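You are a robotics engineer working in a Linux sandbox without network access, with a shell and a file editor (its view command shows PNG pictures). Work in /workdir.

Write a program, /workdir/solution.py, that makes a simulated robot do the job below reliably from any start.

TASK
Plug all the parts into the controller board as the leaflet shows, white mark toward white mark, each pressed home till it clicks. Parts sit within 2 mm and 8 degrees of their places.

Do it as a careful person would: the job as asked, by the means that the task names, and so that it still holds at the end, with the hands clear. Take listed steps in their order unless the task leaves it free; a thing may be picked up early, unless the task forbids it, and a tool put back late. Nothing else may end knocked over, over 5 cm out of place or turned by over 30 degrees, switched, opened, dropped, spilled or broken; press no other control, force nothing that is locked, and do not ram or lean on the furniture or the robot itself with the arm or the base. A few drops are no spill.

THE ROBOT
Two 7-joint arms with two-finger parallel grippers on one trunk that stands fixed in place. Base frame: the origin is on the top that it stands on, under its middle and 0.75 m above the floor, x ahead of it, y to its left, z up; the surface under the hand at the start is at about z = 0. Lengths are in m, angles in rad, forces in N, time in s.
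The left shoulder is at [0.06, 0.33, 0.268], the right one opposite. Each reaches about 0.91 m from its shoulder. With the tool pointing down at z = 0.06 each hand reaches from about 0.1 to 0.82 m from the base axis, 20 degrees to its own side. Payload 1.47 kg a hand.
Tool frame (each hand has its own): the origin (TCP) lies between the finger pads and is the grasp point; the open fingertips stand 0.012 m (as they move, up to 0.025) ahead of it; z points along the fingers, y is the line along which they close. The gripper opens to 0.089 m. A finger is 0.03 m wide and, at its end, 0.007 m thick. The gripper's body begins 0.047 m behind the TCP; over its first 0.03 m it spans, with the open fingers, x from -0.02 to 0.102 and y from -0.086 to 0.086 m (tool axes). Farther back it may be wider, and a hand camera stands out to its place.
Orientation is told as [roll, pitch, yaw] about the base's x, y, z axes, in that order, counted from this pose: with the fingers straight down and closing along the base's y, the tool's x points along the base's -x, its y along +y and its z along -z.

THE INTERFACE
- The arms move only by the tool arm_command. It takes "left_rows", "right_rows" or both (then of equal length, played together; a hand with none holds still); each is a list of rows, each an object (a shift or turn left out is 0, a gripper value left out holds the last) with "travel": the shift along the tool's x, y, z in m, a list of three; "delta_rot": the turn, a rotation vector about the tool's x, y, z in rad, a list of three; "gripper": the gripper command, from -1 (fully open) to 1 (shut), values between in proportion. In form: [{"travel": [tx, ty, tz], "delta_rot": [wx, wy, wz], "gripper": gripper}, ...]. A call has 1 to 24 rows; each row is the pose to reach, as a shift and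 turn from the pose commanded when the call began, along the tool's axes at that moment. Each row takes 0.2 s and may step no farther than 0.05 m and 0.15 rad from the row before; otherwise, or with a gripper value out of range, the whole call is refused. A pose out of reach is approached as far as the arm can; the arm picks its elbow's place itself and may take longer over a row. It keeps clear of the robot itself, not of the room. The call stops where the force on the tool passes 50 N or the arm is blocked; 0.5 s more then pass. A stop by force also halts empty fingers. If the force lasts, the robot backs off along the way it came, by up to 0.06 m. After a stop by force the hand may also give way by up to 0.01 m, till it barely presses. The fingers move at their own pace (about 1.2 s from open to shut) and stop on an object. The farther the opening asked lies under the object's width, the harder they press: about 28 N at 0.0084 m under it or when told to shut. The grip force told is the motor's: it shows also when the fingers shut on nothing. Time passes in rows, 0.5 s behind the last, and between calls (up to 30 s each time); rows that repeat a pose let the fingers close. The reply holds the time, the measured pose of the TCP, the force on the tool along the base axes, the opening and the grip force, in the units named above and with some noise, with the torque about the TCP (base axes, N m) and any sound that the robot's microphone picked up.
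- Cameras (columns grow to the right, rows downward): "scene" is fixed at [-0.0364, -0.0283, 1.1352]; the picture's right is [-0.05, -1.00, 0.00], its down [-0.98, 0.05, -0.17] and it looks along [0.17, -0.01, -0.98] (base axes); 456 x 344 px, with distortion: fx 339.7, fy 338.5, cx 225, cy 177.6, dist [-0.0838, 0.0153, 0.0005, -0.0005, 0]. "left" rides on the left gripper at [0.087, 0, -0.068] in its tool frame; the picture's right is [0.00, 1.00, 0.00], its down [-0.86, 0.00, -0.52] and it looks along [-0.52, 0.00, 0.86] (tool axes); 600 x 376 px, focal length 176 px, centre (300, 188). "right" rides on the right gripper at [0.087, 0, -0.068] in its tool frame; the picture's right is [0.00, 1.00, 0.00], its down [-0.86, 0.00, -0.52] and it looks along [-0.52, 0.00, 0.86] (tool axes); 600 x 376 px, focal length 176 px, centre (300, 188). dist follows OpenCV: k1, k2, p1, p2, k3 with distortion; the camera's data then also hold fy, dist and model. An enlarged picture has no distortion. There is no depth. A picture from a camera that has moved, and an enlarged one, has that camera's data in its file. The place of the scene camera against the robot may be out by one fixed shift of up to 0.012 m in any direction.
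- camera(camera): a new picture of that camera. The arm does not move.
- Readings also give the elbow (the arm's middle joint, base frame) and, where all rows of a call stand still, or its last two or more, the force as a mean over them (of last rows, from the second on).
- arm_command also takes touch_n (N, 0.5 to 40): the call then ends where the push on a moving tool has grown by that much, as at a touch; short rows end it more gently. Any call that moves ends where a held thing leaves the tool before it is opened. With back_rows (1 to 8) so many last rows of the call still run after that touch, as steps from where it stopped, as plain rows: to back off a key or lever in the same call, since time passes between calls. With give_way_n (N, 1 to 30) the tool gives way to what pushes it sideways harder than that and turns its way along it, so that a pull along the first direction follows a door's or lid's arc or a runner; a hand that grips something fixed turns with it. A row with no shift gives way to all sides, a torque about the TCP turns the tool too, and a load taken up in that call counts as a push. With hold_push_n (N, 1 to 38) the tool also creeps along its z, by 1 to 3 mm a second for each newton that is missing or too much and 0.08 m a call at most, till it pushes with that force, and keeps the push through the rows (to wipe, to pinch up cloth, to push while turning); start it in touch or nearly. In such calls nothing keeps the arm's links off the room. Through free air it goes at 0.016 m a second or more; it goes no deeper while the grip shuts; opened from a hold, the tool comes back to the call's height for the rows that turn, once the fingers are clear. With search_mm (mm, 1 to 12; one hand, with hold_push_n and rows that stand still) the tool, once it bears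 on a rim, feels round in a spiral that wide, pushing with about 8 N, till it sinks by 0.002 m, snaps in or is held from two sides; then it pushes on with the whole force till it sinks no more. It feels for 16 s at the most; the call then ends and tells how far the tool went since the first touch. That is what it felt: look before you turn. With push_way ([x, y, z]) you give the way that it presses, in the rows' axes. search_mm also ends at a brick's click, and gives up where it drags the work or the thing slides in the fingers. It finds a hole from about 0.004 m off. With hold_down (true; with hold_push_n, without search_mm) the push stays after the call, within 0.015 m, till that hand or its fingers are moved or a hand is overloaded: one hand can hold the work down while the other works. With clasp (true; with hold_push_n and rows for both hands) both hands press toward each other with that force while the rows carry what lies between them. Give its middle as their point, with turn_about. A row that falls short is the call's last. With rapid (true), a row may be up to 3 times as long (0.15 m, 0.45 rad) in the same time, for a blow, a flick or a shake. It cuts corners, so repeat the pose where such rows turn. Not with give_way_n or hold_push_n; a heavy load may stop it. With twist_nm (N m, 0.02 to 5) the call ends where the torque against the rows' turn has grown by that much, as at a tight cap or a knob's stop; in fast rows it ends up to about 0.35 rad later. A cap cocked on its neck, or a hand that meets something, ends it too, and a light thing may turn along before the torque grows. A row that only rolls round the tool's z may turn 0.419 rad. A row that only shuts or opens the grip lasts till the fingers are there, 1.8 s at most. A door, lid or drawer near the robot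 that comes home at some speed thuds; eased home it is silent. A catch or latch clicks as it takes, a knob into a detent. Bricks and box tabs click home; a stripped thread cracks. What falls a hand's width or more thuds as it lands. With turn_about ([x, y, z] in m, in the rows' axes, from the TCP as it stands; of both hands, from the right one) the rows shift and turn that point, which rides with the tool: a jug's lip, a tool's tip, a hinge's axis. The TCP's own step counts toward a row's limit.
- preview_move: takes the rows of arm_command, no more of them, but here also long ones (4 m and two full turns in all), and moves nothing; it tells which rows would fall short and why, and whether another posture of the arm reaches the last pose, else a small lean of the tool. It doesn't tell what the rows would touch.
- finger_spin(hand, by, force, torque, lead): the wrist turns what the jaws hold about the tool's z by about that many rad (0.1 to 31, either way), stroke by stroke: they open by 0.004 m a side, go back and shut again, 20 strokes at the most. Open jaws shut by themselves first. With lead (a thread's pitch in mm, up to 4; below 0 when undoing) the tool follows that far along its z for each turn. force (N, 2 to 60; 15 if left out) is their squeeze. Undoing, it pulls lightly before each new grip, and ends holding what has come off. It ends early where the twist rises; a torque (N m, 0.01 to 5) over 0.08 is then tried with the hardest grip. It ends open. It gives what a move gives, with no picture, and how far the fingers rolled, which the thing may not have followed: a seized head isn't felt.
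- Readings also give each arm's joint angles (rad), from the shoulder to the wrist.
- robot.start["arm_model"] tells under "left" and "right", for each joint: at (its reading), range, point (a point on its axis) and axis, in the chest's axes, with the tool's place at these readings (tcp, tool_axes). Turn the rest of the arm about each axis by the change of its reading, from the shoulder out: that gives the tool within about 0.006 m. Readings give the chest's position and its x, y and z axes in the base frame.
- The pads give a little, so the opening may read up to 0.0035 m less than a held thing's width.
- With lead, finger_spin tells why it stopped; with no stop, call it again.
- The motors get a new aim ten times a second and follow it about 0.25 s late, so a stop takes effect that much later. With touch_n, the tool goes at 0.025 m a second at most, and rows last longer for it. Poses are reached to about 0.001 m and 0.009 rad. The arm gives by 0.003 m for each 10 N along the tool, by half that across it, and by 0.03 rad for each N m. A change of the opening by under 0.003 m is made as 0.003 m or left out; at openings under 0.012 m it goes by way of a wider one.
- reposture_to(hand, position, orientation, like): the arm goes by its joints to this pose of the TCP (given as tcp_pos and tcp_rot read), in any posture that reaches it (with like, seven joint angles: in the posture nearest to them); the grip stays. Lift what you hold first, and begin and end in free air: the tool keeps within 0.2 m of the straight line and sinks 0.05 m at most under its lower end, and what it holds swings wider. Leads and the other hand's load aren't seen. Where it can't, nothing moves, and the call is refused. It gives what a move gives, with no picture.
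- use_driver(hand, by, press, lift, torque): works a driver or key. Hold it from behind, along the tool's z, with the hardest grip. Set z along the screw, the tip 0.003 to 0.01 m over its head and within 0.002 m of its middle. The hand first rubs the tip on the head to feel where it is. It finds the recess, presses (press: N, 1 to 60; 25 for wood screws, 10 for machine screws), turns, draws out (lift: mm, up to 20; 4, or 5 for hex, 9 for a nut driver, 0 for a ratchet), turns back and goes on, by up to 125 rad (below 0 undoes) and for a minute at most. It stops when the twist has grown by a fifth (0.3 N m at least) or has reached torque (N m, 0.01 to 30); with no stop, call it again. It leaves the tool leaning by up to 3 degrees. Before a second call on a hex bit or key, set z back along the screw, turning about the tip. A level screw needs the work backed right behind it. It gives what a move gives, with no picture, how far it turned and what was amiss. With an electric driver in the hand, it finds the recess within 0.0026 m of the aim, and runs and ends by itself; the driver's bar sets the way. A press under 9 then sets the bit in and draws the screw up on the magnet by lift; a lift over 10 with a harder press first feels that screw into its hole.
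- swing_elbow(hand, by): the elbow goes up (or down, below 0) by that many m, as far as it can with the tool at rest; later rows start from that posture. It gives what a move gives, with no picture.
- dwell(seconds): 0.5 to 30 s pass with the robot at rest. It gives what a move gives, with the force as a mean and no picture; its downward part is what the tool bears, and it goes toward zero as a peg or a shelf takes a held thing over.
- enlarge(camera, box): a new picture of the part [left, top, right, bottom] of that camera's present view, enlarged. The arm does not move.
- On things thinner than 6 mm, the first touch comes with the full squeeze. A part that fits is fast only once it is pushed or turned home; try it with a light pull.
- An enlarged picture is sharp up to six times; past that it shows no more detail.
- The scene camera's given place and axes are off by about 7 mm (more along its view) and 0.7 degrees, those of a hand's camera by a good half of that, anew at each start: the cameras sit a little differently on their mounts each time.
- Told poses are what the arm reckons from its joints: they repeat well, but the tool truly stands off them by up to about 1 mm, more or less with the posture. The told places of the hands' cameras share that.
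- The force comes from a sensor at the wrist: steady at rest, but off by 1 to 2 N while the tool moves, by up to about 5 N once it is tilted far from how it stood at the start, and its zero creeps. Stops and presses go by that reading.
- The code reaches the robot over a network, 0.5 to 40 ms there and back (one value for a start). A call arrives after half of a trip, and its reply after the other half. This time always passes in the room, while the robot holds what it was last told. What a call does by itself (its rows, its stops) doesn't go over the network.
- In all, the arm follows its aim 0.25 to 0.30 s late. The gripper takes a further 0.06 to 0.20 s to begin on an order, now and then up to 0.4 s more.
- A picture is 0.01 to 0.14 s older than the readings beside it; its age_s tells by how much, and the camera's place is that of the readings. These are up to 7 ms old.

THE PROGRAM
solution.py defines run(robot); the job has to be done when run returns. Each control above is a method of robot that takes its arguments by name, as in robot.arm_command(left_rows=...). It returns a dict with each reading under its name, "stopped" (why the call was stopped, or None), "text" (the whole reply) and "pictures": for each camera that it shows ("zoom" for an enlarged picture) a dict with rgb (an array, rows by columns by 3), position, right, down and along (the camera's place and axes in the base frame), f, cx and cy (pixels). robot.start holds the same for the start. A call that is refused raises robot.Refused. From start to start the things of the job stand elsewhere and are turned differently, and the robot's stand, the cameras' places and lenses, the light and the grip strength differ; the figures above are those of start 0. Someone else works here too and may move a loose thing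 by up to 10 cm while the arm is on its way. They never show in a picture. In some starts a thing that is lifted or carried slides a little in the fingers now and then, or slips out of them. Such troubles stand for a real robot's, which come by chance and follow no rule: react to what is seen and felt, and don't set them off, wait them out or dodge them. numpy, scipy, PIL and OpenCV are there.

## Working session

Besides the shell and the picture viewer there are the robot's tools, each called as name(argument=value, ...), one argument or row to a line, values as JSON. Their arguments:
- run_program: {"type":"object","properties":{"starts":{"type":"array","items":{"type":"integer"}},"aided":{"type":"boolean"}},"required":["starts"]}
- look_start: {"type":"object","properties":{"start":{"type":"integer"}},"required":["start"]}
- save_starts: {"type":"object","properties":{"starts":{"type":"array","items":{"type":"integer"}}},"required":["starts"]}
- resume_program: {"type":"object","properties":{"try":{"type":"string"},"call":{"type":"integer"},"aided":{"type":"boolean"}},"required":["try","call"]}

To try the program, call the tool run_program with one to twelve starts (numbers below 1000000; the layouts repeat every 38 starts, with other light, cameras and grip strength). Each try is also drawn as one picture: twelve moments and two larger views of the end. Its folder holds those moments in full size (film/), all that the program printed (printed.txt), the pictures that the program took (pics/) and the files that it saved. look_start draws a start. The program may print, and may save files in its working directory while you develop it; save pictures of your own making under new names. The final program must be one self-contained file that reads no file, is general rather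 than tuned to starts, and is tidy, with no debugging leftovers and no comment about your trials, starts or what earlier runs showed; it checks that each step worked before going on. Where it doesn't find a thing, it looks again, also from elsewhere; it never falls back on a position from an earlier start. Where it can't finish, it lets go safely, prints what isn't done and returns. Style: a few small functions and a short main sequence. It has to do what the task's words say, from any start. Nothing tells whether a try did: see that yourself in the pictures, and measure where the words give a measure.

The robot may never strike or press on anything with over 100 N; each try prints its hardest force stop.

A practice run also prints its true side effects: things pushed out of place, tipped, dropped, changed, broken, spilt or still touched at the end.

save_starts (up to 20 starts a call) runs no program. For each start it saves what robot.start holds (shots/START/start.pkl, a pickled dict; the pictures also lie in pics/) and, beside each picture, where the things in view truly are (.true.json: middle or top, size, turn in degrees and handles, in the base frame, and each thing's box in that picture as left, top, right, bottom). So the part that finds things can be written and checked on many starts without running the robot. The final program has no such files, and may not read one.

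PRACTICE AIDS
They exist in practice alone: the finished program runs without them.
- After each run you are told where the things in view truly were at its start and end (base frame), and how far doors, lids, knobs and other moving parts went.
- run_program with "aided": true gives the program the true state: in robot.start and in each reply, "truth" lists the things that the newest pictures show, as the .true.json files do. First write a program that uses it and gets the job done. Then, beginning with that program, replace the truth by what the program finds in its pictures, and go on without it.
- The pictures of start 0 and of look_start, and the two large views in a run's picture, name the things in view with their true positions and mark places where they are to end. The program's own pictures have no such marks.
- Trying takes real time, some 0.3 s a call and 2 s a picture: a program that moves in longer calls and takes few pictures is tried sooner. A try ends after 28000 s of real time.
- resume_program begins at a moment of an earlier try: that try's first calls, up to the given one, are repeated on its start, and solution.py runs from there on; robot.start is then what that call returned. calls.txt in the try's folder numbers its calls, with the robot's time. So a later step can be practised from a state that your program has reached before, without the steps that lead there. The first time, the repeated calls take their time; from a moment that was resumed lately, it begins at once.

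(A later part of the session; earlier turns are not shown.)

```bash
cd /workdir && grep -n "left the tool" runs/02[0-6]_start*/log.txt | cut -c1-260 | head -50
```

```text
runs/020_start11/log.txt:347: 738.0   #455 rep l [548.8 507.3 293.5] F [ 1.3  3.  -1.5] w 0.0  [-0.2 -0.   0.1  2.1 -0.8  1.  -1.4] stopped (left hand): the held thing left the tool; the commanded pose is now the measured one heard: thud | stops so far: 2, the
runs/020_start11/log.txt:401: 854.8   #548 rep r [341.4 114.6 127.6] F [ 0.3 -1.6  0.6] w 0.0  [ 1.4  0.3 -0.3  2.1 -0.4  0.8 -1.5]* stopped (right hand): the held thing left the tool; the commanded pose is now the measured one stops so far: 2, the hardest at 
runs/020_start11/log.txt:827:1964.6   #1591 arm r [ 388.4 -300.3  114.2] F [-1.9 -2.   1. ] w 0.0   stopped in row 3 (right hand): the held thing left the tool; the commanded pose is now the measured one stops so far: 2, the hardest at 68 N | stopped in row 3 
runs/020_start11/log.txt:963:2243.4   #1771 rep l [312.2 390.  120.4] F [ 1.   1.5 -1.4] w 0.0  [ 0.3 -0.1 -0.3  2.5 -0.2  1.3 -0.2]* stopped (left hand): the held thing left the tool; the commanded pose is now the measured one stops so far: 2, the hardest at 
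runs/020_start11/log.txt:996:2322.2   #1848 rep r [360.2 179.4 194.7] F [-0.6 -1.9  1.6] w 0.0  [ 0.8  0.3  0.5  1.9 -1.1  0.9  2. ]* stopped (right hand): the held thing left the tool; the commanded pose is now the measured one heard: thud | stops so far: 2, 
runs/020_start11/log.txt:1245:3008.7   #2290 arm l [324.9  44.8  87.2] F [ 0.9 -0.1  0.2] w 0.0 {'touch_n': 5}  stopped in row 2 (left hand): the held thing left the tool; the commanded pose is now the measured one stops so far: 2, the hardest at 68 N | stoppe
runs/022_start21/log.txt:280: 591.0   #430 arm r [493.8 -18.7  34.1] F [-0.8  0.5  0.7] w 0.0   stopped in row 1 (right hand): the held thing left the tool; the commanded pose is now the measured one stopped in row 1 (right hand): the held thing left the tool;
runs/022_start3/log.txt:146: 317.0   #219 arm r [ 534.9 -357.8   53.5] F [ 0.3 -0.5 -2.7] w 0.0 {'touch_n': 5}  stopped in row 2 (right hand): the held thing left the tool; the commanded pose is now the measured one stopped in row 2 (right hand): the held thin
runs/022_start3/log.txt:308: 612.3   #373 rep l [390.1   7.2 126.7] F [-0.4  0.1 -0.7] w 0.0  [ 0.1 -0.   0.8  2.5 -0.9  0.5 -1.5] stopped (left hand): the held thing left the tool; the commanded pose is now the measured one stopped (left hand): the held thing
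runs/022_start3/log.txt:1070:2360.5   #1494 rep l [383.7 439.4 115.4] F [ 0.  -0.6  0.5] w 0.0  [-0.5  0.3  0.1  2.1  0.1  1.5  0.1] stopped (left hand): the held thing left the tool; the commanded pose is now the measured one stopped (left hand): the held thi
runs/022_start3/log.txt:1313:2819.1   #1738 arm r [377.3 105.9 110.9] F [-0.2  1.7  2.4] w 0.0   stopped in row 3 (right hand): the held thing left the tool; the commanded pose is now the measured one stopped in row 3 (right hand): the held thing left the tool
runs/022_start3/log.txt:1557:3434.3   #2114 arm l [ 280.  -103.6  101.7] F [ 0.8 -0.9  0.9] w 0.0 {'touch_n': 5}  stopped in row 1 (left hand): the held thing left the tool; the commanded pose is now the measured one stopped in row 1 (left hand): the held thin
runs/022_start3/log.txt:1610:3545.1   #2169 rep r [370.5 -61.6 130.8] F [ 0.5 -0.1  0.3] w 0.0  [ 0.4 -0.1  0.3  2.4  0.1  0.8 -0.6]* stopped (right hand): the held thing left the tool; the commanded pose is now the measured one heard: thud | stopped (right ha
runs/022_start3/log.txt:1661:3644.7   #2222 rep r [369.5 -44.2 129.9] F [-0.3  0.9  0.3] w 0.0  [ 0.6 -0.   0.1  2.4 -0.   0.8 -1.2]* stopped (right hand): the held thing left the tool; the commanded pose is now the measured one heard: thud | stopped (right ha
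runs/022_start30/log.txt:45: 114.7   #116 rep l [404.4  88.9 105. ] F [0.5 0.6 0.2] w 0.0  [ 0.8  0.  -0.2  2.5 -0.2  0.6  1.3]* stopped (left hand): the held thing left the tool; the commanded pose is now the measured one stopped (left hand): the held thing l
runs/022_start30/log.txt:72: 156.3   #141 rep l [329.3  51.4 119.3] F [-1.9 -2.7  0.1] w 0.0  [-0.5  0.2  1.   2.3  0.3  1.1 -0.4]* stopped (left hand): the held thing left the tool; the commanded pose is now the measured one heard: thud | stopped (left hand):
runs/022_start30/log.txt:172: 349.4   #243 rep r [242.5 104.6 114.7] F [-0.3  0.  -0.2] w 0.0  [ 0.4  0.5  0.7  1.9  0.2  1.2 -1.6]* stopped (right hand): the held thing left the tool; the commanded pose is now the measured one stopped (right hand): the held t
runs/024_start43/log.txt:211: 423.7   #282 rep r [394.9 118.1 124.6] F [-1.7  0.7 -0.8] w 0.0  [ 1.1  0.3 -0.1  2.1 -1.   0.7  1.4]* stopped (right hand): the held thing left the tool; the commanded pose is now the measured one stopped (right hand): the held t
runs/024_start43/log.txt:510:1029.1   #590 arm l [265.  -17.4  82.5] F [0.8 0.1 1.2] w 0.0 {'touch_n': 5}  stopped in row 2 (left hand): the held thing left the tool; the commanded pose is now the measured one stopped in row 2 (left hand): the held thing left 
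runs/024_start49/log.txt:219: 452.2   #290 arm r [432.9 -13.8  36.8] F [0.2 0.2 1.1] w 0.0   stopped in row 1 (right hand): the held thing left the tool; the commanded pose is now the measured one stopped in row 1 (right hand): the held thing left the tool; th
runs/024_start52/log.txt:477: 974.7   #543 rep r [ 510.5 -451.4  119.9] F [0.2 0.4 0.5] w 0.0  [ 0.5  0.  -0.8  2.5  0.9  0.4  1.5]* stopped (right hand): the held thing left the tool; the commanded pose is now the measured one stopped (right hand): the held t
runs/024_start55/log.txt:277: 617.6   #346 rep r [ 224.8 -477.2  138. ] F [-1.2 -0.4  0.3] w 0.0  [-0.3 -0.3 -0.3  2.6 -0.1  1.4  0.2]* stopped (right hand): the held thing left the tool; the commanded pose is now the measured one stopped (right hand): the hel
runs/024_start55/log.txt:1043:2160.2   #1086 rep r [219.8 190.9 112.6] F [-1.7 -0.3  0.5] w 0.0  [ 1.2  0.4  0.1  1.9 -0.1  0.9 -1.5]* stopped (right hand): the held thing left the tool; the commanded pose is now the measured one stopped (right hand): the held
runs/024_start58/log.txt:48: 114.0   #120 arm l [457.  426.4 115.5] F [ 0.7 -0.2  0.7] w 0.0   stopped in row 3 (left hand): the held thing left the tool; the commanded pose is now the measured one stopped in row 3 (left hand): the held thing left the tool; th
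runs/024_start58/log.txt:127: 249.4   #197 rep l [367.5 283.3 115.2] F [1.1 0.2 1.2] w 0.0  [ 0.   0.2  0.2  2.2 -0.1  1.4 -0.1] stopped (left hand): the held thing left the tool; the commanded pose is now the measured one stopped (left hand): the held thing l
runs/024_start58/log.txt:190: 377.9   #259 rep l [ 261.9 -193.7  116.2] F [-0.2 -0.2  0.9] w 0.0  [ 1.1  0.4  0.2  1.8 -0.1  0.9 -0.7]* stopped (left hand): the held thing left the tool; the commanded pose is now the measured one stopped (left hand): the held 
runs/024_start58/log.txt:513:1055.5   #589 rep l [351.6  31.5 129.8] F [0.4 0.  0.6] w 0.0  [ 0.3 -0.   0.5  2.4  0.   0.8 -2.4] stopped (left hand): the held thing left the tool; the commanded pose is now the measured one stopped (left hand): the held thing l
runs/024_start58/log.txt:593:1211.3   #667 rep r [ 377.5 -278.5  116.4] F [-0.7 -0.2 -0.3] w 0.0  [ 0.   0.2 -0.   2.2  0.3  1.4  0.3] stopped (right hand): the held thing left the tool; the commanded pose is now the measured one stopped (right hand): the held
runs/024_start58/log.txt:763:1513.0   #832 rep l [341.4 315.3 119.4] F [ 1.7 -0.2  0.6] w 0.0  [-0.2 -0.1  0.3  2.4 -0.   1.3 -0.1] stopped (left hand): the held thing left the tool; the commanded pose is now the measured one stopped (left hand): the held thin
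runs/024_start66/log.txt:284: 657.0   #357 arm r [284.   56.2  96.9] F [-0.1  0.1 -1.3] w 0.0 {'touch_n': 5}  stopped in row 1 (right hand): the held thing left the tool; the commanded pose is now the measured one stopped in row 1 (right hand): the held thing 
runs/024_start66/log.txt:455: 995.9   #524 rep r [376.1   1.9 122.9] F [ 0.3 -0.5 -1.7] w 0.0  [ 0.8  0.1  0.   2.2 -0.   0.8  0.7]* stopped (right hand): the held thing left the tool; the commanded pose is now the measured one stopped (right hand): the held t
runs/025_start42/log.txt:423: 811.8   #502 arm l [368.8 113.5 101.7] F [0.5 0.2 0. ] w 0.0 {'touch_n': 5}  stopped in row 2 (left hand): the held thing left the tool; the commanded pose is now the measured one stopped in row 2 (left hand): the held thing left 
runs/025_start42/log.txt:677:1336.8   #755 rep l [263.5 377.6  99.9] F [-1.  -0.8  1.1] w 0.0  [ 0.2 -0.1 -0.4  2.6 -0.1  1.3  0.8]* stopped (left hand): the held thing left the tool; the commanded pose is now the measured one stopped (left hand): the held thi
runs/025_start48/log.txt:95: 205.0   #166 rep l [291.7 542.2 128.4] F [ 0.7 -0.7 -1.5] w 0.0  [-0.1  0.1 -0.7  2.3  0.2  1.4  2.5]* stopped (left hand): the held thing left the tool; the commanded pose is now the measured one heard: thud | stopped (left hand):
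runs/025_start50/log.txt:885:1890.5   #1179 rep r [323.9  54.6 126.9] F [-4.9  3.3  1.4] w 0.0  [ 0.8  0.1  0.2  2.2 -0.   0.8 -1.9] stopped (right hand): the held thing left the tool; the commanded pose is now the measured one stops so far: 2, the hardest at 
runs/025_start75/log.txt:1025:2135.3   #1328 rep r [235.4 268.2 111.9] F [ 0.1 -0.8 -0.8] w 17.3  [ 1.3  0.5  0.   1.8 -0.1  0.6  1.2] stopped (right hand): the held thing left the tool; the commanded pose is now the measured one stops so far: 7 | stopped (rig
runs/026_start18/log.txt:988:2050.2   #1053 arm r [252.  198.3  51.2] F [ 0.5 -0.3  1.1] w 58.5 {'hold_push_n': 11}  stopped in row 8 (right hand): the held thing left the tool; the commanded pose is now the measured one stopped in row 8 (right hand): the held
runs/026_start6/log.txt:413: 898.4   #491 rep l [317.3 531.9 118. ] F [-2.1  0.4  1. ] w 0.0  [ 0.5  0.3 -0.8  2.2 -0.4  1.4  2.6] stopped (left hand): the held thing left the tool; the commanded pose is now the measured one stopped (left hand): the held thing
runs/026_start8/log.txt:288: 723.9   #361 arm l [260.4 -29.8  73.9] F [-0.1  0.6  0.2] w 0.0 {'touch_n': 5}  stopped in row 2 (left hand): the held thing left the tool; the commanded pose is now the measured one stopped in row 2 (left hand): the held thing lef
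runs/026_start8/log.txt:476:1160.0   #556 rep l [362.7 316.  130.3] F [-0.8  1.  -0.4] w 0.0  [ 0.2 -0.3  0.1  2.6 -0.3  1.  -0.7] stopped (left hand): the held thing left the tool; the commanded pose is now the measured one stopped (left hand): the held thing
runs/026_start8/log.txt:611:1439.8   #689 arm r [272.9 -21.3  75.4] F [-1.  -0.1  0.8] w 0.0 {'touch_n': 5}  stopped in row 2 (right hand): the held thing left the tool; the commanded pose is now the measured one stopped in row 2 (right hand): the held thing l
runs/026_start8/log.txt:707:1642.3   #784 rep r [293.1  34.9 131.4] F [-0.4  0.1  0.9] w 0.0  [ 0.6  0.   0.3  2.3  0.   0.8 -0. ]* stopped (right hand): the held thing left the tool; the commanded pose is now the measured one heard: thud | stopped (right hand
runs/026_start8/log.txt:999:2183.3   #1073 rep r [258.1 -10.1 148.3] F [-1.1  0.   0.4] w 0.0  [ 1.  -0.2  0.1  2.5  0.   0.8  0.9]* stopped (right hand): the held thing left the tool; the commanded pose is now the measured one heard: thud | stopped (right han
runs/026_start8/log.txt:1128:2433.5   #1203 arm l [252.1 298.5  51.1] F [-1.1  1.2 -1.8] w 58.5 {'hold_push_n': 3}  stopped in row 9 (left hand): the held thing left the tool; the commanded pose is now the measured one heard: pop | stopped in row 9 (left hand)
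runs/026_start9/log.txt:294: 652.2   #365 rep r [ 392.5 -171.3  105.1] F [0.4 0.3 0.5] w 0.0  [ 0.7 -0.1 -0.3  2.5  0.   0.8  0.8]* stopped (right hand): the held thing left the tool; the commanded pose is now the measured one stopped (right hand): the held th
runs/026_start9/log.txt:847:1812.2   #1003 rep l [226.5 -16.  138.9] F [-0.6  0.6  0.7] w 0.0  [ 1.1 -0.2 -0.   2.5 -0.   0.8 -0.8]* stopped (left hand): the held thing left the tool; the commanded pose is now the measured one stopped (left hand): the held thi
runs/026_start9/log.txt:986:2080.7   #1144 rep r [ 366.5 -121.5  118.4] F [-0.6  0.4  0.3] w 0.0  [ 0.5 -0.2  0.1  2.6  0.   0.7  1.3]* stopped (right hand): the held thing left the tool; the commanded pose is now the measured one stopped (right hand): the hel
```

```bash
cd /workdir && cat lg.sh; grep -n -E "force on|stopped|passed|blocked" runs/026_start24/log.txt | cut -c1-300 | head; grep -n "in the way" runs/026_start9/log.txt | cut -c1-200; grep -n "did not click" runs/026_start8/log.txt | cut -c1-200
```

```text
#!/bin/bash
# lg.sh RUN [from] [to]: log between times
awk -v a=${2:-0} -v b=${3:-1e9} '$1+0>=a && $1+0<=b' /workdir/runs/$1*/log.txt | sed "s/  */ /g; s/\[ /[/g; s/^ //; s/{'touch_n': /T/; s/{'hold_push_n': /P/; s/'search_mm': /S/; s/stopped in row [0-9]* ([a-z]* hand): the force on the tool changed by as much as was asked[^|]*/TOUCH /g; s/stopped in row [0-9]* ([a-z]* hand): it sank and bears again, or is held from two sides/SANK/g; s/the [a-z]* tool went since the first touch//; s/; the commanded pose is now the measured one//g; s/ arm / /; s/reposture_to it found no way there; nothing moved//" | grep -v '^[0-9.]* [a-z0-9 -]* \[.*\] tilt [0-9]* dir' | cut -c1-${W:-200}
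64: 153.4   #138 arm l [405.5 -70.5  55.7] F [-0.1  0.6  0. ] w 16.0 {'touch_n': 4}  stopped in row 5 (left hand): the force on the tool changed by as much as was asked; the commanded pose now lies on the row's line, as far along as the tool got stopped in row 5 (left hand): the force on the tool ch
85: 198.5   #157 arm l [357.3 175.   33.6] F [-1.2  2.  -3. ] w 23.7 {'touch_n': 5}  stopped in row 3 (left hand): the force on the tool changed by as much as was asked; the commanded pose now lies on the row's line, as far along as the tool got stopped in row 3 (left hand): the force on the tool ch
105: 227.0   #179 arm l [ 417.  -120.8   55.9] F [-0.3  0.9  0.3] w 23.7 {'touch_n': 4}  stopped in row 5 (left hand): the force on the tool changed by as much as was asked; the commanded pose now lies on the row's line, as far along as the tool got stopped in row 5 (left hand): the force on the too
126: 289.5   #198 arm r [ 398.2 -453.9   35.7] F [0.2 0.2 0.8] w 31.4 {'touch_n': 5}  stopped in row 3 (right hand): the force on the tool changed by as much as was asked; the commanded pose now lies on the row's line, as far along as the tool got stopped in row 3 (right hand): the force on the tool
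145: 321.3   #219 arm r [ 417.4 -175.8   56.1] F [0.2 0.4 0.2] w 31.4 {'touch_n': 4}  stopped in row 5 (right hand): the force on the tool changed by as much as was asked; the commanded pose now lies on the row's line, as far along as the tool got stopped in row 5 (right hand): the force on the tool
171: 416.0   #244 arm r [310.1  39.7  39.1] F [ 0.1 -0.1  0.5] w 29.1 {'touch_n': 5}  stopped in row 3 (right hand): the force on the tool changed by as much as was asked; the commanded pose now lies on the row's line, as far along as the tool got stopped in row 3 (right hand): the force on the tool
193: 454.1   #268 arm l [ 388.5 -238.6   51.9] F [-1.5 -0.5  2.9] w 28.8 {'touch_n': 4}  stopped in row 5 (left hand): the force on the tool changed by as much as was asked; the commanded pose now lies on the row's line, as far along as the tool got stopped in row 5 (left hand): the force on the too
198: 465.7   #273 arm l [ 389.  -238.    51.5] F [-2.   0.4  3. ] w 28.8 {'touch_n': 4}  stopped in row 5 (left hand): the force on the tool changed by as much as was asked; the commanded pose now lies on the row's line, as far along as the tool got stopped in row 5 (left hand): the force on the too
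199: 467.1   #274 arm l [ 388.9 -237.9   52.3] F [-1.1  0.8  5.8] w 28.8 {'touch_n': 4}  stopped in row 5 (left hand): the force on the tool changed by as much as was asked; the commanded pose now lies on the row's line, as far along as the tool got stopped in row 5 (left hand): the force on the too
203: 476.0   #278 arm l [ 387.8 -237.3   47.8] F [-3.1  0.7  2.5] w 28.8 {'touch_n': 4}  stopped in row 3 (left hand): the force on the tool changed by as much as was asked; the commanded pose now lies on the row's line, as far along as the tool got stopped in row 3 (left hand): the force on the too
394: 865.0 !! insert Lost something is in the way
401: 876.4 !! advance Lost something is in the way
756:1724.1 !! press Trouble the capacitor did not click
760:1725.7 !! advance Trouble the capacitor did not click
```

```bash
cd /workdir && W=230 ./lg.sh 026_start18/ 2020 2075 | grep -v REFUSED; echo ------; W=230 ./lg.sh 026_start8/ 2405 2520 | grep -v REFUSED
```

```text
------awk: fatal: cannot open file `/workdir/runs/026_start18/*/log.txt' for reading: No such file or directory
awk: fatal: cannot open file `/workdir/runs/026_start8/*/log.txt' for reading: No such file or directory
```

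```bash
cd /workdir && grep -n -E "hardest" runs/026_start24/log.txt | head -2 | cut -c1-400; W=200 ./lg.sh 026_start9/ 835 880 | grep -v REFUSED; echo -----; W=200 ./lg.sh 026_start8/ 1650 1800 | grep -v REFUSED
```

```text
214: 490.3   #287 arm l [ 412.8 -237.6   76. ] F [-0.2  1.5  1.8] w 0.0 {'hold_push_n': 30}  stopped in row 3 (left hand): the force on the tool passed its limit at 50 N (the readings are from after the stop); the commanded pose is now the measured one heard: snap | stops so far: 1, the hardest at 50 N | stopped in row 3 (left hand): the force on the tool passed its limit at 50 N (the readings are
215: 491.4   #288 arm l [ 412.3 -237.7  155.8] F [ 0.   0.5 -0.4] w 0.0    stops so far: 1, the hardest at 50 N
-----awk: fatal: cannot open file `/workdir/runs/026_start9/*/log.txt' for reading: No such file or directory
awk: fatal: cannot open file `/workdir/runs/026_start8/*/log.txt' for reading: No such file or directory
```

```bash
cd /workdir && W=230 ./lg.sh 026_start18 2020 2075 | grep -v REFUSED; echo ------; W=230 ./lg.sh 026_start8 2405 2520 | grep -v REFUSED
```

```text
2021.1 #1036 r [253. 341.1 114.1] F [1.1 0.4 -0.2] w 66.9 
2024.9 #1037 r [253.3 342. 32.8] F [0.8 0.5 0.1] w 66.9 T7} 
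2026.8 #1038 r [253.6 342.3 33.2] F [0.7 0.5 -0.3] w 57.9 
2027.9 #1039 r [253. 340.8 113.1] F [0.8 0.8 -0.5] w 57.9 
2031.0 #1040 rep r [253. 199.9 128.6] F [1.1 0.4 -0.5] w 57.9 [0.8 0.6 0.4 1.6 0.1 1.2 -2.1] 
2032.0 SIGHT v66 (4, array([-0.1, -0.1, 0. ])) TRUE display modu err [-0.3 0. -0.1] yaw -89.0 tilt 0
2032.0 HOME [252.8 200.2 49.2]
2035.4 #1044 r [252.3 200.4 57.5] F [0.8 0.4 -0.6] w 57.9 T5} 
2037.2 #1046 r [253.3 200.3 57.3] F [0.4 0.6 -0.7] w 57.9 T5} 
2039.0 #1048 r [253.5 200.4 56.1] F [0.9 0.7 -0.6] w 57.9 T5} 
2040.5 #1049 r [252.4 199.8 52. ] F [1.2 0.3 0.3] w 57.9 T4} TOUCH 
2043.1 #1050 r [252.1 199.8 51.7] F [0.5 1.1 5.8] w 57.9 P7} 
2045.7 #1051 r [251.8 200.4 51.1] F [1.1 3.4 12.7] w 57.9 P14} 
2048.2 #1052 r [251.5 200.1 49.3] F [1.3 2.7 26.5] w 59.7 P27} 
2050.2 #1053 r [252. 198.3 51.2] F [0.5 -0.3 1.1] w 58.5 P11} stopped in row 8 (right hand): the held thing left the tool stopped in row 8 (right hand): the held thing left the tool
2050.2 !! insert Trouble a part has slipped out of the fingers
2050.2 PUTBACK
2051.3 #1054 r [252.3 198.5 130.1] F [1.2 0.6 -0.5] w 58.5 
2052.1 #1055 r [252. 198.3 129.8] F [1. 0.4 -0.5] w 58.5 
2052.1 !! advance Trouble a part has slipped out of the fingers
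2056.0 #1056 rep r [405.6 -293.2 375.1] F [0.9 0.6 -0.5] w 58.5 [0.2 -0.2 -0.1 1.8 -0. 1.8 0.4] 
2059.4 #1057 rep r [258.8 -640.7 385.8] F [0.9 0.7 -0.7] w 58.5 [-0.8 -0.2 -0.2 1.8 -0.1 1.8 2.8] 
2060.8 #1058 r [258.9 -640.6 385.7] F [0.6 0.7 -0.2] w 88.8 heard: thud, thud, thud, thud
2067.7 #1059 rep l [271.5 68.2 295.6] F [0.5 -0.7 -1.1] w 88.8 [0.7 -0.4 0.1 2.2 0.2 1.5 -2.4] 
2068.7 SIGHT v67 (8, array([0.2, -0. , 0. ])) 
2070.3 #1062 rep l [296.1 199.1 289.7] F [0.5 -1. -1. ] w 88.8 [0.4 -0.5 -0. 2.3 0.1 1.6 -2.8] 
2071.3 SIGHT v68 (11, array([0.4, 0. , 0. ])) 
2074.0 #1065 rep l [271.8 328.5 295.5] F [0.8 -0.4 -1. ] w 88.8 [1.6 -1.4 -0.7 2.4 -0.6 2.1 -2. ] 
2075.0 SIGHT v69 (11, array([0.9, 0.4, 0. ])) 
2075.0 SEEK search 13s 0 board [332. 121. 17.] missing ['display']
------
2411.1 #1189 rep l [251.6 299.5 130.1] F [-1.1 1.4 -2.8] w 58.1 [0.3 -0.6 -0.2 2.8 -0.1 1.2 -2.9] 
2412.2 SIGHT v109 (8, array([-0.2, 0.9, 0. ])) TRUE display modu err [-1.7 0.6 3. ] yaw -90.0 tilt 4
2412.2 HOME [251.7 300.4 49.6]
2415.8 #1193 l [251.6 300.5 57.2] F [-1.2 1.2 -2.5] w 58.1 T5} 
2417.6 #1195 l [252. 299.9 58.3] F [-1.5 1.5 -2.6] w 58.1 T5} 
2419.5 #1197 l [251.1 300.7 56.9] F [-1.4 1.7 -2.5] w 58.1 T5} 
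2420.8 #1198 l [252.3 300.6 54.2] F [-1.4 1.4 -1.2] w 58.1 T4} TOUCH 
2423.4 #1199 l [252. 300.2 52.4] F [-2.7 1.8 7. ] w 58.1 P7} 
2426.0 #1200 l [251.8 300.4 52.2] F [-1.5 1.1 11.9] w 58.1 P14} 
2428.6 #1201 l [251.2 300.1 49.2] F [-0.8 2.5 24.7] w 59.6 P27} heard: snap
2431.2 #1202 l [251.3 300. 49.4] F [-0.4 6.3 11. ] w 59.6 P11} 
2433.5 #1203 l [252.1 298.5 51.1] F [-1.1 1.2 -1.8] w 58.5 P3} stopped in row 9 (left hand): the held thing left the tool heard: pop | stopped in row 9 (left hand): the held thing left the tool
2433.5 !! insert Trouble a part has slipped out of the fingers
2433.5 PUTBACK
2434.9 #1204 l [252. 298.4 130.1] F [-1.5 1.5 -2.9] w 58.1 
2435.7 #1205 l [252. 298.4 130. ] F [-1.4 1.5 -2.8] w 58.1 
2435.7 !! advance Trouble a part has slipped out of the fingers
2437.4 #1206 rep l [270.8 167.7 295.7] F [-1.3 1.5 -2.6] w 58.1 [0.6 -0.6 0. 2.4 0.1 1.6 -2.6] 
2438.8 #1207 l [271.5 168.4 295.2] F [-1.1 1.3 -2.4] w 88.8 heard: thud
2439.8 SIGHT v110 (7, array([-0.6, -0.2, 0. ])) 
2442.3 #1210 rep l [295.4 298.6 290. ] F [-1.3 1.4 -2.3] w 88.8 [0.3 -0.6 -0.2 2.4 -0. 1.7 -2.9] 
2443.3 SIGHT v111 (11, array([0. , -0.2, 0. ])) 
2451.1 #1213 rep l [271.2 427.3 295.5] F [-1. 1.6 -2.3] w 88.8 [-0.3 -0.7 -0. 2.4 -0.1 1.6 2.8] 
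2452.1 SIGHT v112 (11, array([0.1, -0.3, 0. ])) 
2452.1 SEEK search 13s 1 board [328.7 220. 17. ] missing []
2452.1 FOUND display [175.8 101.1 15.1] tilt 168 dir 18 up z m 273 TRUE display modu err [-1.2 -0.9 -0.9] yaw 156.0 tilt 167
2452.1 PLAN 6.0s display left c 14.0 w 31.0 ([182.1 95.3 35.9] tilt -43 yaw -24) -> spot ([279.4 -28. 44.9] tilt 38 yaw -174)
2478.4 #1216 rep l [181.9 94.7 115.8] F [-1.8 1.8 -2.7] w 88.8 [0.5 0.1 0.4 2.3 0.2 1.4 -2.7] 
2479.4 INSPECT v113 0.8s True display [176.1 103. 16.4] tilt 162 dir 20 up z m 788 q [0.8] TRUE display modu err [-0.9 1. 0.4] yaw 156.0 tilt 167
2485.1 #1219 rep l [215.4 85.2 128.3] F [-0.8 1.5 -1.8] w 88.8 [1. -0.5 0. 2.8 0. 0.8 0.6] 
2486.2 INSPECT v114 1.5s True display [175.9 103.3 15.3] tilt 162 dir 20 up z m 1128 q [1.8 0.8] TRUE display modu err [-1.1 1.3 -0.7] yaw 156.0 tilt 167
2486.2 PLAN 5.7s display left c 13.3 w 31.0 ([177.8 98.1 34.6] tilt -37 yaw -21) -> spot ([278.2 -27.5 42. ] tilt 38 yaw -172)
2498.2 #1222 rep l [177.8 97.1 114.9] F [-1.5 1.7 -2.9] w 88.8 [0.9 0. 0. 2.4 0.2 1.4 -2.6] 
2499.2 INSPECT v115 2.5s True display [176.7 103.1 15.4] tilt 159 dir 17 up z m 916 q [0.8 1.8 0.7] TRUE display modu err [-0.3 1.1 -0.6] yaw 156.0 tilt 167
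2499.2 PLAN 6.2s display left c 11.6 w 31.0 ([180.5 97. 34.3] tilt -42 yaw -21) -> spot ([277. -27.7 44.5] tilt 30 yaw -172)
2499.2 TAKE display
2509.6 #1226 l [180.7 97.5 113.9] F [-1.7 1.5 -2.8] w 40.3 
2513.3 #1227 l [180.5 97.3 34.6] F [-1.6 1.8 -2.6] w 40.3 T7} 
2514.5 #1228 l [180.5 97.3 34.7] F [-1.6 1.7 -2.1] w 31.8 
2515.7 #1229 l [180.3 96.2 114.5] F [-1.6 1.9 -3.2] w 31.8 
```

```bash
cd /workdir && W=200 ./lg.sh 026_start24 440 492 | grep -v REFUSED; echo -----;  W=200 ./lg.sh 026_start9 835 880 | grep -v REFUSED; echo -----; W=200 ./lg.sh 026_start8 1650 1800 | grep -v REFUSED
```

```text
444.6 #259 rep l [388.3 -239.2 123.7] F [-1.8 0.2 3.1] w 28.8 [1.4 0.6 -0.2 1.6 -0.7 0.8 -1.4] 
445.6 SIGHT v14 (5, array([0. , 0.4, 0. ])) TRUE yellow plug- err [0.6 0.1 2.2] yaw 90.0 tilt 1
445.6 HOME [388.4 -238.2 44. ]
449.0 #263 l [388.6 -237.7 55.4] F [-1.8 0. 3. ] w 28.8 T5} 
450.8 #265 l [388.4 -237.7 54.3] F [-2. 0.1 3.3] w 28.8 T5} 
452.6 #267 l [388.8 -238. 53.7] F [-1.8 -0.2 3.3] w 28.8 T5} 
454.1 #268 l [388.5 -238.6 51.9] F [-1.5 -0.5 2.9] w 28.8 T4} TOUCH 
456.6 #269 l [388.4 -238.6 51.8] F [-1.3 0.6 7.8] w 28.8 P7} 
459.1 #270 l [388.2 -238.8 49.9] F [-2.5 1.9 14.1] w 28.8 P14} 
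461.7 #271 l [388.2 -238.5 49.8] F [-1.5 0.7 11. ] w 28.8 P11} 
464.2 #272 l [389. -238. 51.4] F [-0.9 -0.4 2.6] w 28.8 P3} 
465.7 #273 l [389. -238. 51.5] F [-2. 0.4 3. ] w 28.8 T4} TOUCH 
467.1 #274 l [388.9 -237.9 52.3] F [-1.1 0.8 5.8] w 28.8 T4} TOUCH 
469.7 #275 l [387.3 -238.2 47. ] F [-2.7 0.8 26.1] w 28.8 P27} 
472.2 #276 l [387.4 -237.7 47.2] F [-2.1 -0.3 11.8] w 28.8 P11} 
474.8 #277 l [387.8 -237.3 47.8] F [-2.7 0.2 1. ] w 28.8 P3} 
476.0 #278 l [387.8 -237.3 47.8] F [-3.1 0.7 2.5] w 28.8 T4} TOUCH 
477.3 #279 l [387.7 -237.3 47.8] F [-2.6 1. 3.1] w 28.8 T4} TOUCH 
477.3 INSERT True silent [-0.7 0.9 3.8]
478.3 #280 l [387.9 -237.9 48.2] F [-2.1 0.5 3.2] w 38.7 
479.4 #281 l [387.2 -237.2 127.1] F [-1.6 0.4 2.8] w 38.7 
479.4 PRESS top 76.35759999999999
480.8 #282 l [388.2 -237.7 128.3] F [-1.9 0.3 3.3] w 0.0 
482.7 #283 rep l [411.3 -237.8 115.9] F [0.2 0.5 -0.1] w 0.0 [0.9 0.8 0.2 1.2 -0.2 1.2 -2. ] 
484.5 #284 l [412. -236.8 87. ] F [-0.1 0.4 0. ] w 0.0 T5} 
486.7 #285 l [412.1 -237.3 80.7] F [0. 0.7 1.2] w 0.0 T4} TOUCH 
489.2 #286 l [412.9 -238.9 79.8] F [0.3 0.7 19.1] w 0.0 P20} 
490.3 #287 l [412.8 -237.6 76. ] F [-0.2 1.5 1.8] w 0.0 P30} stopped in row 3 (left hand): the force on the tool passed its limit at 50 N (the readings are from after the stop) heard: snap | stops so 
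491.4 #288 l [412.3 -237.7 155.8] F [0. 0.5 -0.4] w 0.0 stops so far: 1, the hardest at 50 N
491.4 FILLED yellow fuse True
491.4 PLAN 0.3s red fuse right c 10.2 w 27.5 ([106. -553.6 27.6] tilt -57 yaw -24) -> SEAT ([389.4 -292.2 46.6] tilt 30 yaw -0)
-----
835.9 #445 rep r [389.8 -145. 123.3] F [0.4 0.9 0. ] w 27.9 [0.5 0.2 0.2 2.1 -0.2 1.4 -0.2] 
840.0 #447 r [390.1 -145.4 45.1] F [0. 0.5 1.4] w 27.9 T5} TOUCH 
840.9 #448 r [390. -145.4 45. ] F [0.2 0.5 0.7] w 38.0 
842.0 #449 r [389.3 -145. 124.7] F [0.2 0.4 0.4] w 38.0 
842.0 PLAN 0.3s relay right c 0.7 w 22.0 ([380. -160. 34.2] tilt -0 yaw 146) -> SEAT ([356.4 132. 50.2] tilt 0 yaw 0)
844.9 #450 rep r [379.9 -160.2 114. ] F [0.7 0.5 0.6] w 38.0 [0.5 -0.2 -0. 2.6 -0. 0.7 1.1] 
846.5 #451 r [380.2 -160.3 114.1] F [0.5 0.5 0.9] w 88.8 
847.5 INSPECT v31 0.5s True relay [380. -160.4 21.7] tilt 0 dir 147 up z m 325 q [1.7] TRUE plug-in rela err [0. 0.6 -0.3] yaw 57.0 tilt 0
847.5 PLAN 0.3s relay right c -0.9 w 22.0 ([380. -160.4 34.2] tilt -0 yaw 147) -> SEAT ([356.4 132. 50.2] tilt -0 yaw 0)
847.5 TAKE relay
849.6 #455 r [379.9 -160.4 113.9] F [0. 0.5 0.6] w 32.0 
853.3 #456 r [379.7 -160.3 34.7] F [0.2 0.7 0.7] w 32.0 T7} 
854.6 #457 r [379.8 -160.2 34.8] F [0.2 0.6 1. ] w 21.6 
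855.7 #458 r [379.6 -160.5 113.7] F [0.2 0.9 0.2] w 21.6 
860.5 #459 rep r [356.8 132.4 131.1] F [0.3 0.6 0.5] w 21.6 [0.9 0.4 0.1 1.9 -0.1 0.9 -2.1] 
861.6 SIGHT v32 (9, array([-0.7, -1. , 0. ])) TRUE plug-in rela err [-0.5 0.2 0.2] yaw -90.0 tilt 0
861.6 HOME [356. 131. 50.8]
865.0 #463 r [356.9 130.8 70.9] F [-0.2 0.3 1.6] w 21.6 T5} TOUCH 
865.0 !! insert Lost something is in the way
865.0 PUTBACK
866.0 #464 r [355.8 130.5 130.5] F [0.4 1. 0.5] w 21.6 
870.9 #465 rep r [379.3 -160.6 114.5] F [0.1 0.7 0.4] w 21.6 [0.4 -0.2 0.1 2.6 0. 0.7 1.1] 
874.2 #467 r [379.6 -160.2 53.8] F [-0.5 0.3 1.7] w 21.6 T5} TOUCH 
875.3 #468 r [379.6 -160.2 53.7] F [-0.4 0.8 0.9] w 31.6 
876.4 #469 r [379.9 -160.7 134.5] F [0.3 0.9 0.9] w 31.6 
876.4 !! advance Lost something is in the way
879.7 #470 rep r [259.2 -641.1 386. ] F [0. 0.4 0.7] w 31.6 [-0.8 -0.2 -0.1 1.8 -0.1 1.8 2.8] 
-----
1651.3 #789 r [259.1 -640.5 385. ] F [-0.6 0.2 0.7] w 88.8 
1655.2 #790 rep l [485.4 304.5 346. ] F [-1.1 0.9 -1.4] w 88.8 [-0.2 -0.1 0.2 1.8 0. 1.6 0.3] 
1658.7 #791 rep l [280.3 -95.3 303.9] F [-0.8 0.8 -1.5] w 88.8 [0.8 0. 0.2 1.8 0.1 1.4 -2.1] 
1659.8 SIGHT v69 (8, array([1. , 0.4, 0. ])) 
1661.6 #794 rep l [336.9 34.5 289.8] F [-1.2 0.8 -1.7] w 88.8 [0.9 -0.1 -0.2 1.9 0.2 1.5 -2.5] 
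1662.7 SIGHT v70 (5, array([-0.3, -0.2, 0. ])) 
1664.8 #797 rep l [280. 165.1 304.1] F [-0.8 0.5 -1.5] w 88.8 [0.6 -0.6 -0. 2.4 0. 1.5 -2.5] 
1665.8 SIGHT v71 (7, array([-0.1, -0. , 0. ])) 
1665.8 SEEK search 2s 8 board [328.6 220.6 17. ] missing []
1665.8 FOUND capacitor [280.4 14.5 22.9] tilt 0 dir 154 up z m 66 TRUE smoothing ca err [-0.6 0.5 -0.1] yaw 64.0 tilt 0
1665.8 PLAN 0.8s capacitor left c 0.5 w 21.8 ([269.7 19.7 34.2] tilt -0 yaw 154) -> SEAT ([368.4 110.7 50.2] tilt -0 yaw 0)
1673.3 #800 rep l [269.5 20. 114.3] F [-0.7 0.9 -1.5] w 88.8 [0.8 -0.1 0.2 2.5 0. 0.7 0.5] 
1674.4 INSPECT v72 0.3s True capacitor [280.8 15.3 22.9] tilt 0 dir 154 up z m 210 q [1.1] TRUE smoothing ca err [-0.2 1.3 -0.1] yaw 64.0 tilt 0
1674.4 PLAN 0.8s capacitor left c -1.2 w 21.8 ([275.4 17.9 34.2] tilt -0 yaw 154) -> SEAT ([362.4 110.7 50.2] tilt -0 yaw 0)
1674.4 TAKE capacitor
1677.0 #804 l [275.4 17.5 113.9] F [-0.7 0.9 -1.4] w 31.8 
1680.8 #805 l [275.7 18. 34.4] F [-0.8 0.8 -1.3] w 31.8 T7} 
1681.9 #806 l [275.7 17.9 34.3] F [-0.8 0.8 -1. ] w 21.8 
1683.1 #807 l [275.6 17.8 114.8] F [-0.6 1. -1.6] w 21.8 
1687.9 #808 rep l [362.1 110.4 130.3] F [-0.7 0.7 -1.8] w 21.8 [0.5 -0.2 0.2 2.5 0. 0.8 -2.5] 
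1688.9 SIGHT v73 (5, array([0.8, 0.3, 0. ])) TRUE smoothing ca err [1.4 0.3 -0.1] yaw -90.0 tilt 0
1688.9 HOME [362.9 111. 50.3]
1692.5 #812 l [363.2 111.7 58.8] F [-0.8 1. -1.6] w 21.8 T5} 
1694.4 #814 l [363. 110.1 57.8] F [-0.5 0.7 -1.3] w 21.8 T5} 
1696.2 #816 l [362.9 110.8 56.4] F [-0.6 0.8 -1.5] w 21.8 T5} 
1697.8 #817 l [363.7 110.9 54. ] F [0.3 0.7 -1.4] w 21.8 T4} TOUCH 
1700.5 #818 l [364.6 110.8 51.5] F [0.7 -0.6 3.7] w 21.8 P7} 
1703.1 #819 l [364.6 110.8 51.4] F [-0.5 1.7 14.5] w 21.8 P14} 
1705.7 #820 l [364.7 110.7 51.4] F [0.5 2.5 25.1] w 21.8 P27} 
1708.3 #821 l [364.7 110.8 51.4] F [-1. 0.1 12. ] w 21.8 P11} 
1710.9 #822 l [364.7 110.6 51.6] F [-0.8 1. 2.8] w 21.8 P3} 
1712.4 #823 l [365.1 111. 51.6] F [-0.8 0.2 1.3] w 21.8 T4} TOUCH 
1713.9 #824 l [364.5 110.7 51.7] F [-1.1 1.6 1.7] w 21.8 T4} TOUCH 
1713.9 INSERT True silent [1.6 -0.3 1.4]
1714.9 #825 l [364.3 111.3 50.4] F [-1.2 1.2 1.5] w 31.8 
1716.1 #826 l [364.1 111.3 130.7] F [-0.5 0.9 -1.3] w 31.4 
1716.1 PRESS top 81.25760000000001
1717.5 #827 l [364.2 111.3 129.2] F [-0.7 0.8 -1.7] w 0.0 
1719.0 #828 rep l [359.2 110.4 121.5] F [-0.7 1. -1.6] w 0.0 [0.7 -0.2 -0. 2.5 -0. 0.8 -2.5] 
1720.8 #829 l [358.5 111.2 90.1] F [-0.9 1. -1.4] w 0.0 T5} 
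1722.9 #830 l [358.6 110.1 80.9] F [-0.9 1.1 1.3] w 0.0 T4} 
1724.1 #831 l [358.7 110.3 159.4] F [-0.6 0.8 -1.6] w 0.0 
1724.1 !! press Trouble the capacitor did not click
1724.1 PUTBACK
1724.9 #832 l [358.9 110.1 159.5] F [-0.8 0.7 -1.5] w 0.0 
1725.7 #833 l [358.8 110.2 159.4] F [-0.8 1. -1.5] w 0.0 
1725.7 !! advance Trouble the capacitor did not click
1727.5 #834 rep l [315.3 -19.9 312.2] F [-0.8 0.8 -1.7] w 0.0 [0.9 -0.2 0. 2. 0. 1.3 -2.2] 
1729.5 #835 l [315.4 -20. 311.9] F [-0.6 0.9 -1.6] w 88.8 
1730.5 SIGHT v74 (7, array([-1.2, -0.5, 0. ])) 
1732.8 #838 rep l [402.4 109.8 290. ] F [-0.7 1.2 -2.5] w 88.8 [1.3 -0. -0.8 1.9 0.1 1.6 -2.7] 
1733.8 SIGHT v75 (5, array([1. , 0.2, 0. ])) 
1736.0 #841 rep l [315.1 240.1 311.5] F [-0.6 1.2 -1.8] w 88.8 [0.3 -0.7 -0. 2.4 0. 1.5 -2.8] 
1737.1 SIGHT v76 (8, array([-0.3, -0.2, 0. ])) 
1737.1 SEEK search 3s 8 board [328.8 220.4 17. ] missing []
1737.1 FOUND capacitor [357.2 110.6 38.3] tilt 2 dir -1 up z m 3 TRUE smoothing ca err [-0.8 0.6 -0.7] yaw -90.0 tilt 0
1737.1 PLAN 3.0s capacitor left c 4.8 w 21.8 ([368.8 110.8 52.2] tilt 1 yaw -1) -> spot ([270.3 -24.2 36.7] tilt 0 yaw 29)
1745.4 #844 rep l [368.4 110.9 132.4] F [-0.7 0.6 -1.7] w 88.8 [0.6 -0.2 0. 2.5 0. 0.8 -2.6] 
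1746.4 INSPECT v77 1.4s True capacitor [357.7 110.9 39. ] tilt 1 dir 0 up z m 23 q [1. 0.9 0.7 0.5] TRUE smoothing ca err [-0.3 0.9 -0. ] yaw -90.0 tilt 0
1752.6 #847 rep l [400.9 110.1 151. ] F [-0.8 0.8 -1.7] w 88.8 [0.4 -0.1 0.2 2.4 0. 0.9 0.5] 
1753.6 INSPECT v78 1.5s True capacitor [356.8 111.8 39.3] tilt 1 dir 0 up z m 18 q [0.7 0.8 0.7 0.7] TRUE smoothing ca err [-1.2 1.8 0.3] yaw -90.0 tilt 0
1757.9 #850 rep l [356. 68.1 151.3] F [-0.7 0.6 -1.6] w 88.8 [0.5 -0.1 0.2 2.4 0. 0.9 -0.9] 
1758.9 INSPECT v79 1.6s True capacitor [357. 111.5 39.6] tilt 1 dir -0 up z m 17 q [0.9 0.7 1.1 0.9] TRUE smoothing ca err [-1. 1.5 0.6] yaw -90.0 tilt 0
1758.9 PLAN 2.6s capacitor left c 4.9 w 21.8 ([357.3 123.1 52.1] tilt 1 yaw 90) -> spot ([270.2 -24.2 35.2] tilt 0 yaw 30)
1764.5 #853 rep l [357.4 124. 131.8] F [-0.7 0.8 -1.9] w 88.8 [0.4 -0.2 0.2 2.6 0. 0.8 -1. ] 
1765.6 INSPECT v80 2.0s True capacitor [357.6 111.4 39.5] tilt 1 dir -0 up z m 29 q [0.9 1. 0.7 1. ] TRUE smoothing ca err [-0.4 1.4 0.5] yaw -90.0 tilt 0
1765.6 PLAN 2.5s capacitor left c 3.2 w 21.8 ([357.4 123.5 51.9] tilt -0 yaw 90) -> spot ([254. -19.5 35.5] tilt -0 yaw 120)
1765.6 TAKE capacitor
1771.6 #857 l [357.2 123.1 132.2] F [-0.7 0.8 -1.5] w 31.8 
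1775.4 #858 l [357.6 122.9 52.1] F [-0.7 0.9 -1.3] w 31.8 T7} 
1776.8 #859 l [357.6 122.8 52.2] F [-0.7 0.8 -1.1] w 21.8 
1778.0 #860 l [357.3 124. 132.3] F [-0.6 0.7 -1.8] w 21.8 
1780.5 #861 rep l [254.1 -20.5 116.1] F [-0.5 1.1 -1.6] w 21.8 [0.8 -0.1 0.2 2.5 0. 0.7 -0. ] 
1784.7 #863 l [254.2 -19.7 35.4] F [-0.5 0.7 -1. ] w 21.8 T5} TOUCH 
1785.9 #864 l [254.2 -19.7 35.3] F [-0.5 0.8 -1.6] w 31.4 
1787.1 #865 l [254.3 -19.5 115.7] F [-0.7 0.8 -1.7] w 31.4 
1787.1 PLAN 0.9s capacitor left c -0.8 w 21.8 ([254.1 -19.6 34.2] tilt -0 yaw 120) -> SEAT ([356.7 122.5 50.2] tilt 0 yaw 90)
1789.3 #866 rep l [254.6 -19.9 114.1] F [-0.5 0.8 -1.7] w 31.4 [0.8 -0.1 0.3 2.5 0. 0.7 -0. ] 
1790.9 #867 l [254.6 -19.8 114. ] F [-0.7 1. -1.7] w 88.8 
1791.9 INSPECT v81 0.3s True capacitor [259.5 -29.5 22.9] tilt 0 dir 29 up z m 98 q [1.2] TRUE smoothing ca err [-0.5 1.5 -0.1] yaw -60.0 tilt 0
1796.8 #870 rep l [238. 7.9 135. ] F [-0.6 0.9 -1.6] w 88.8 [1.7 -0.3 -0.6 2.5 -0.2 0.8 -3. ] 
1797.8 INSPECT v82 0.5s True capacitor [258.6 -28.8 22.9] tilt 0 dir 30 up z m 125 q [1.2 1. ] TRUE smoothing ca err [-1.4 2.2 -0.1] yaw -60.0 tilt 0
1797.8 PLAN 0.8s capacitor left c 0.3 w 21.8 ([261.6 -23.6 34.2] tilt -0 yaw 60) -> SEAT ([361.9 113.5 50.2] tilt -0 yaw 30)
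```

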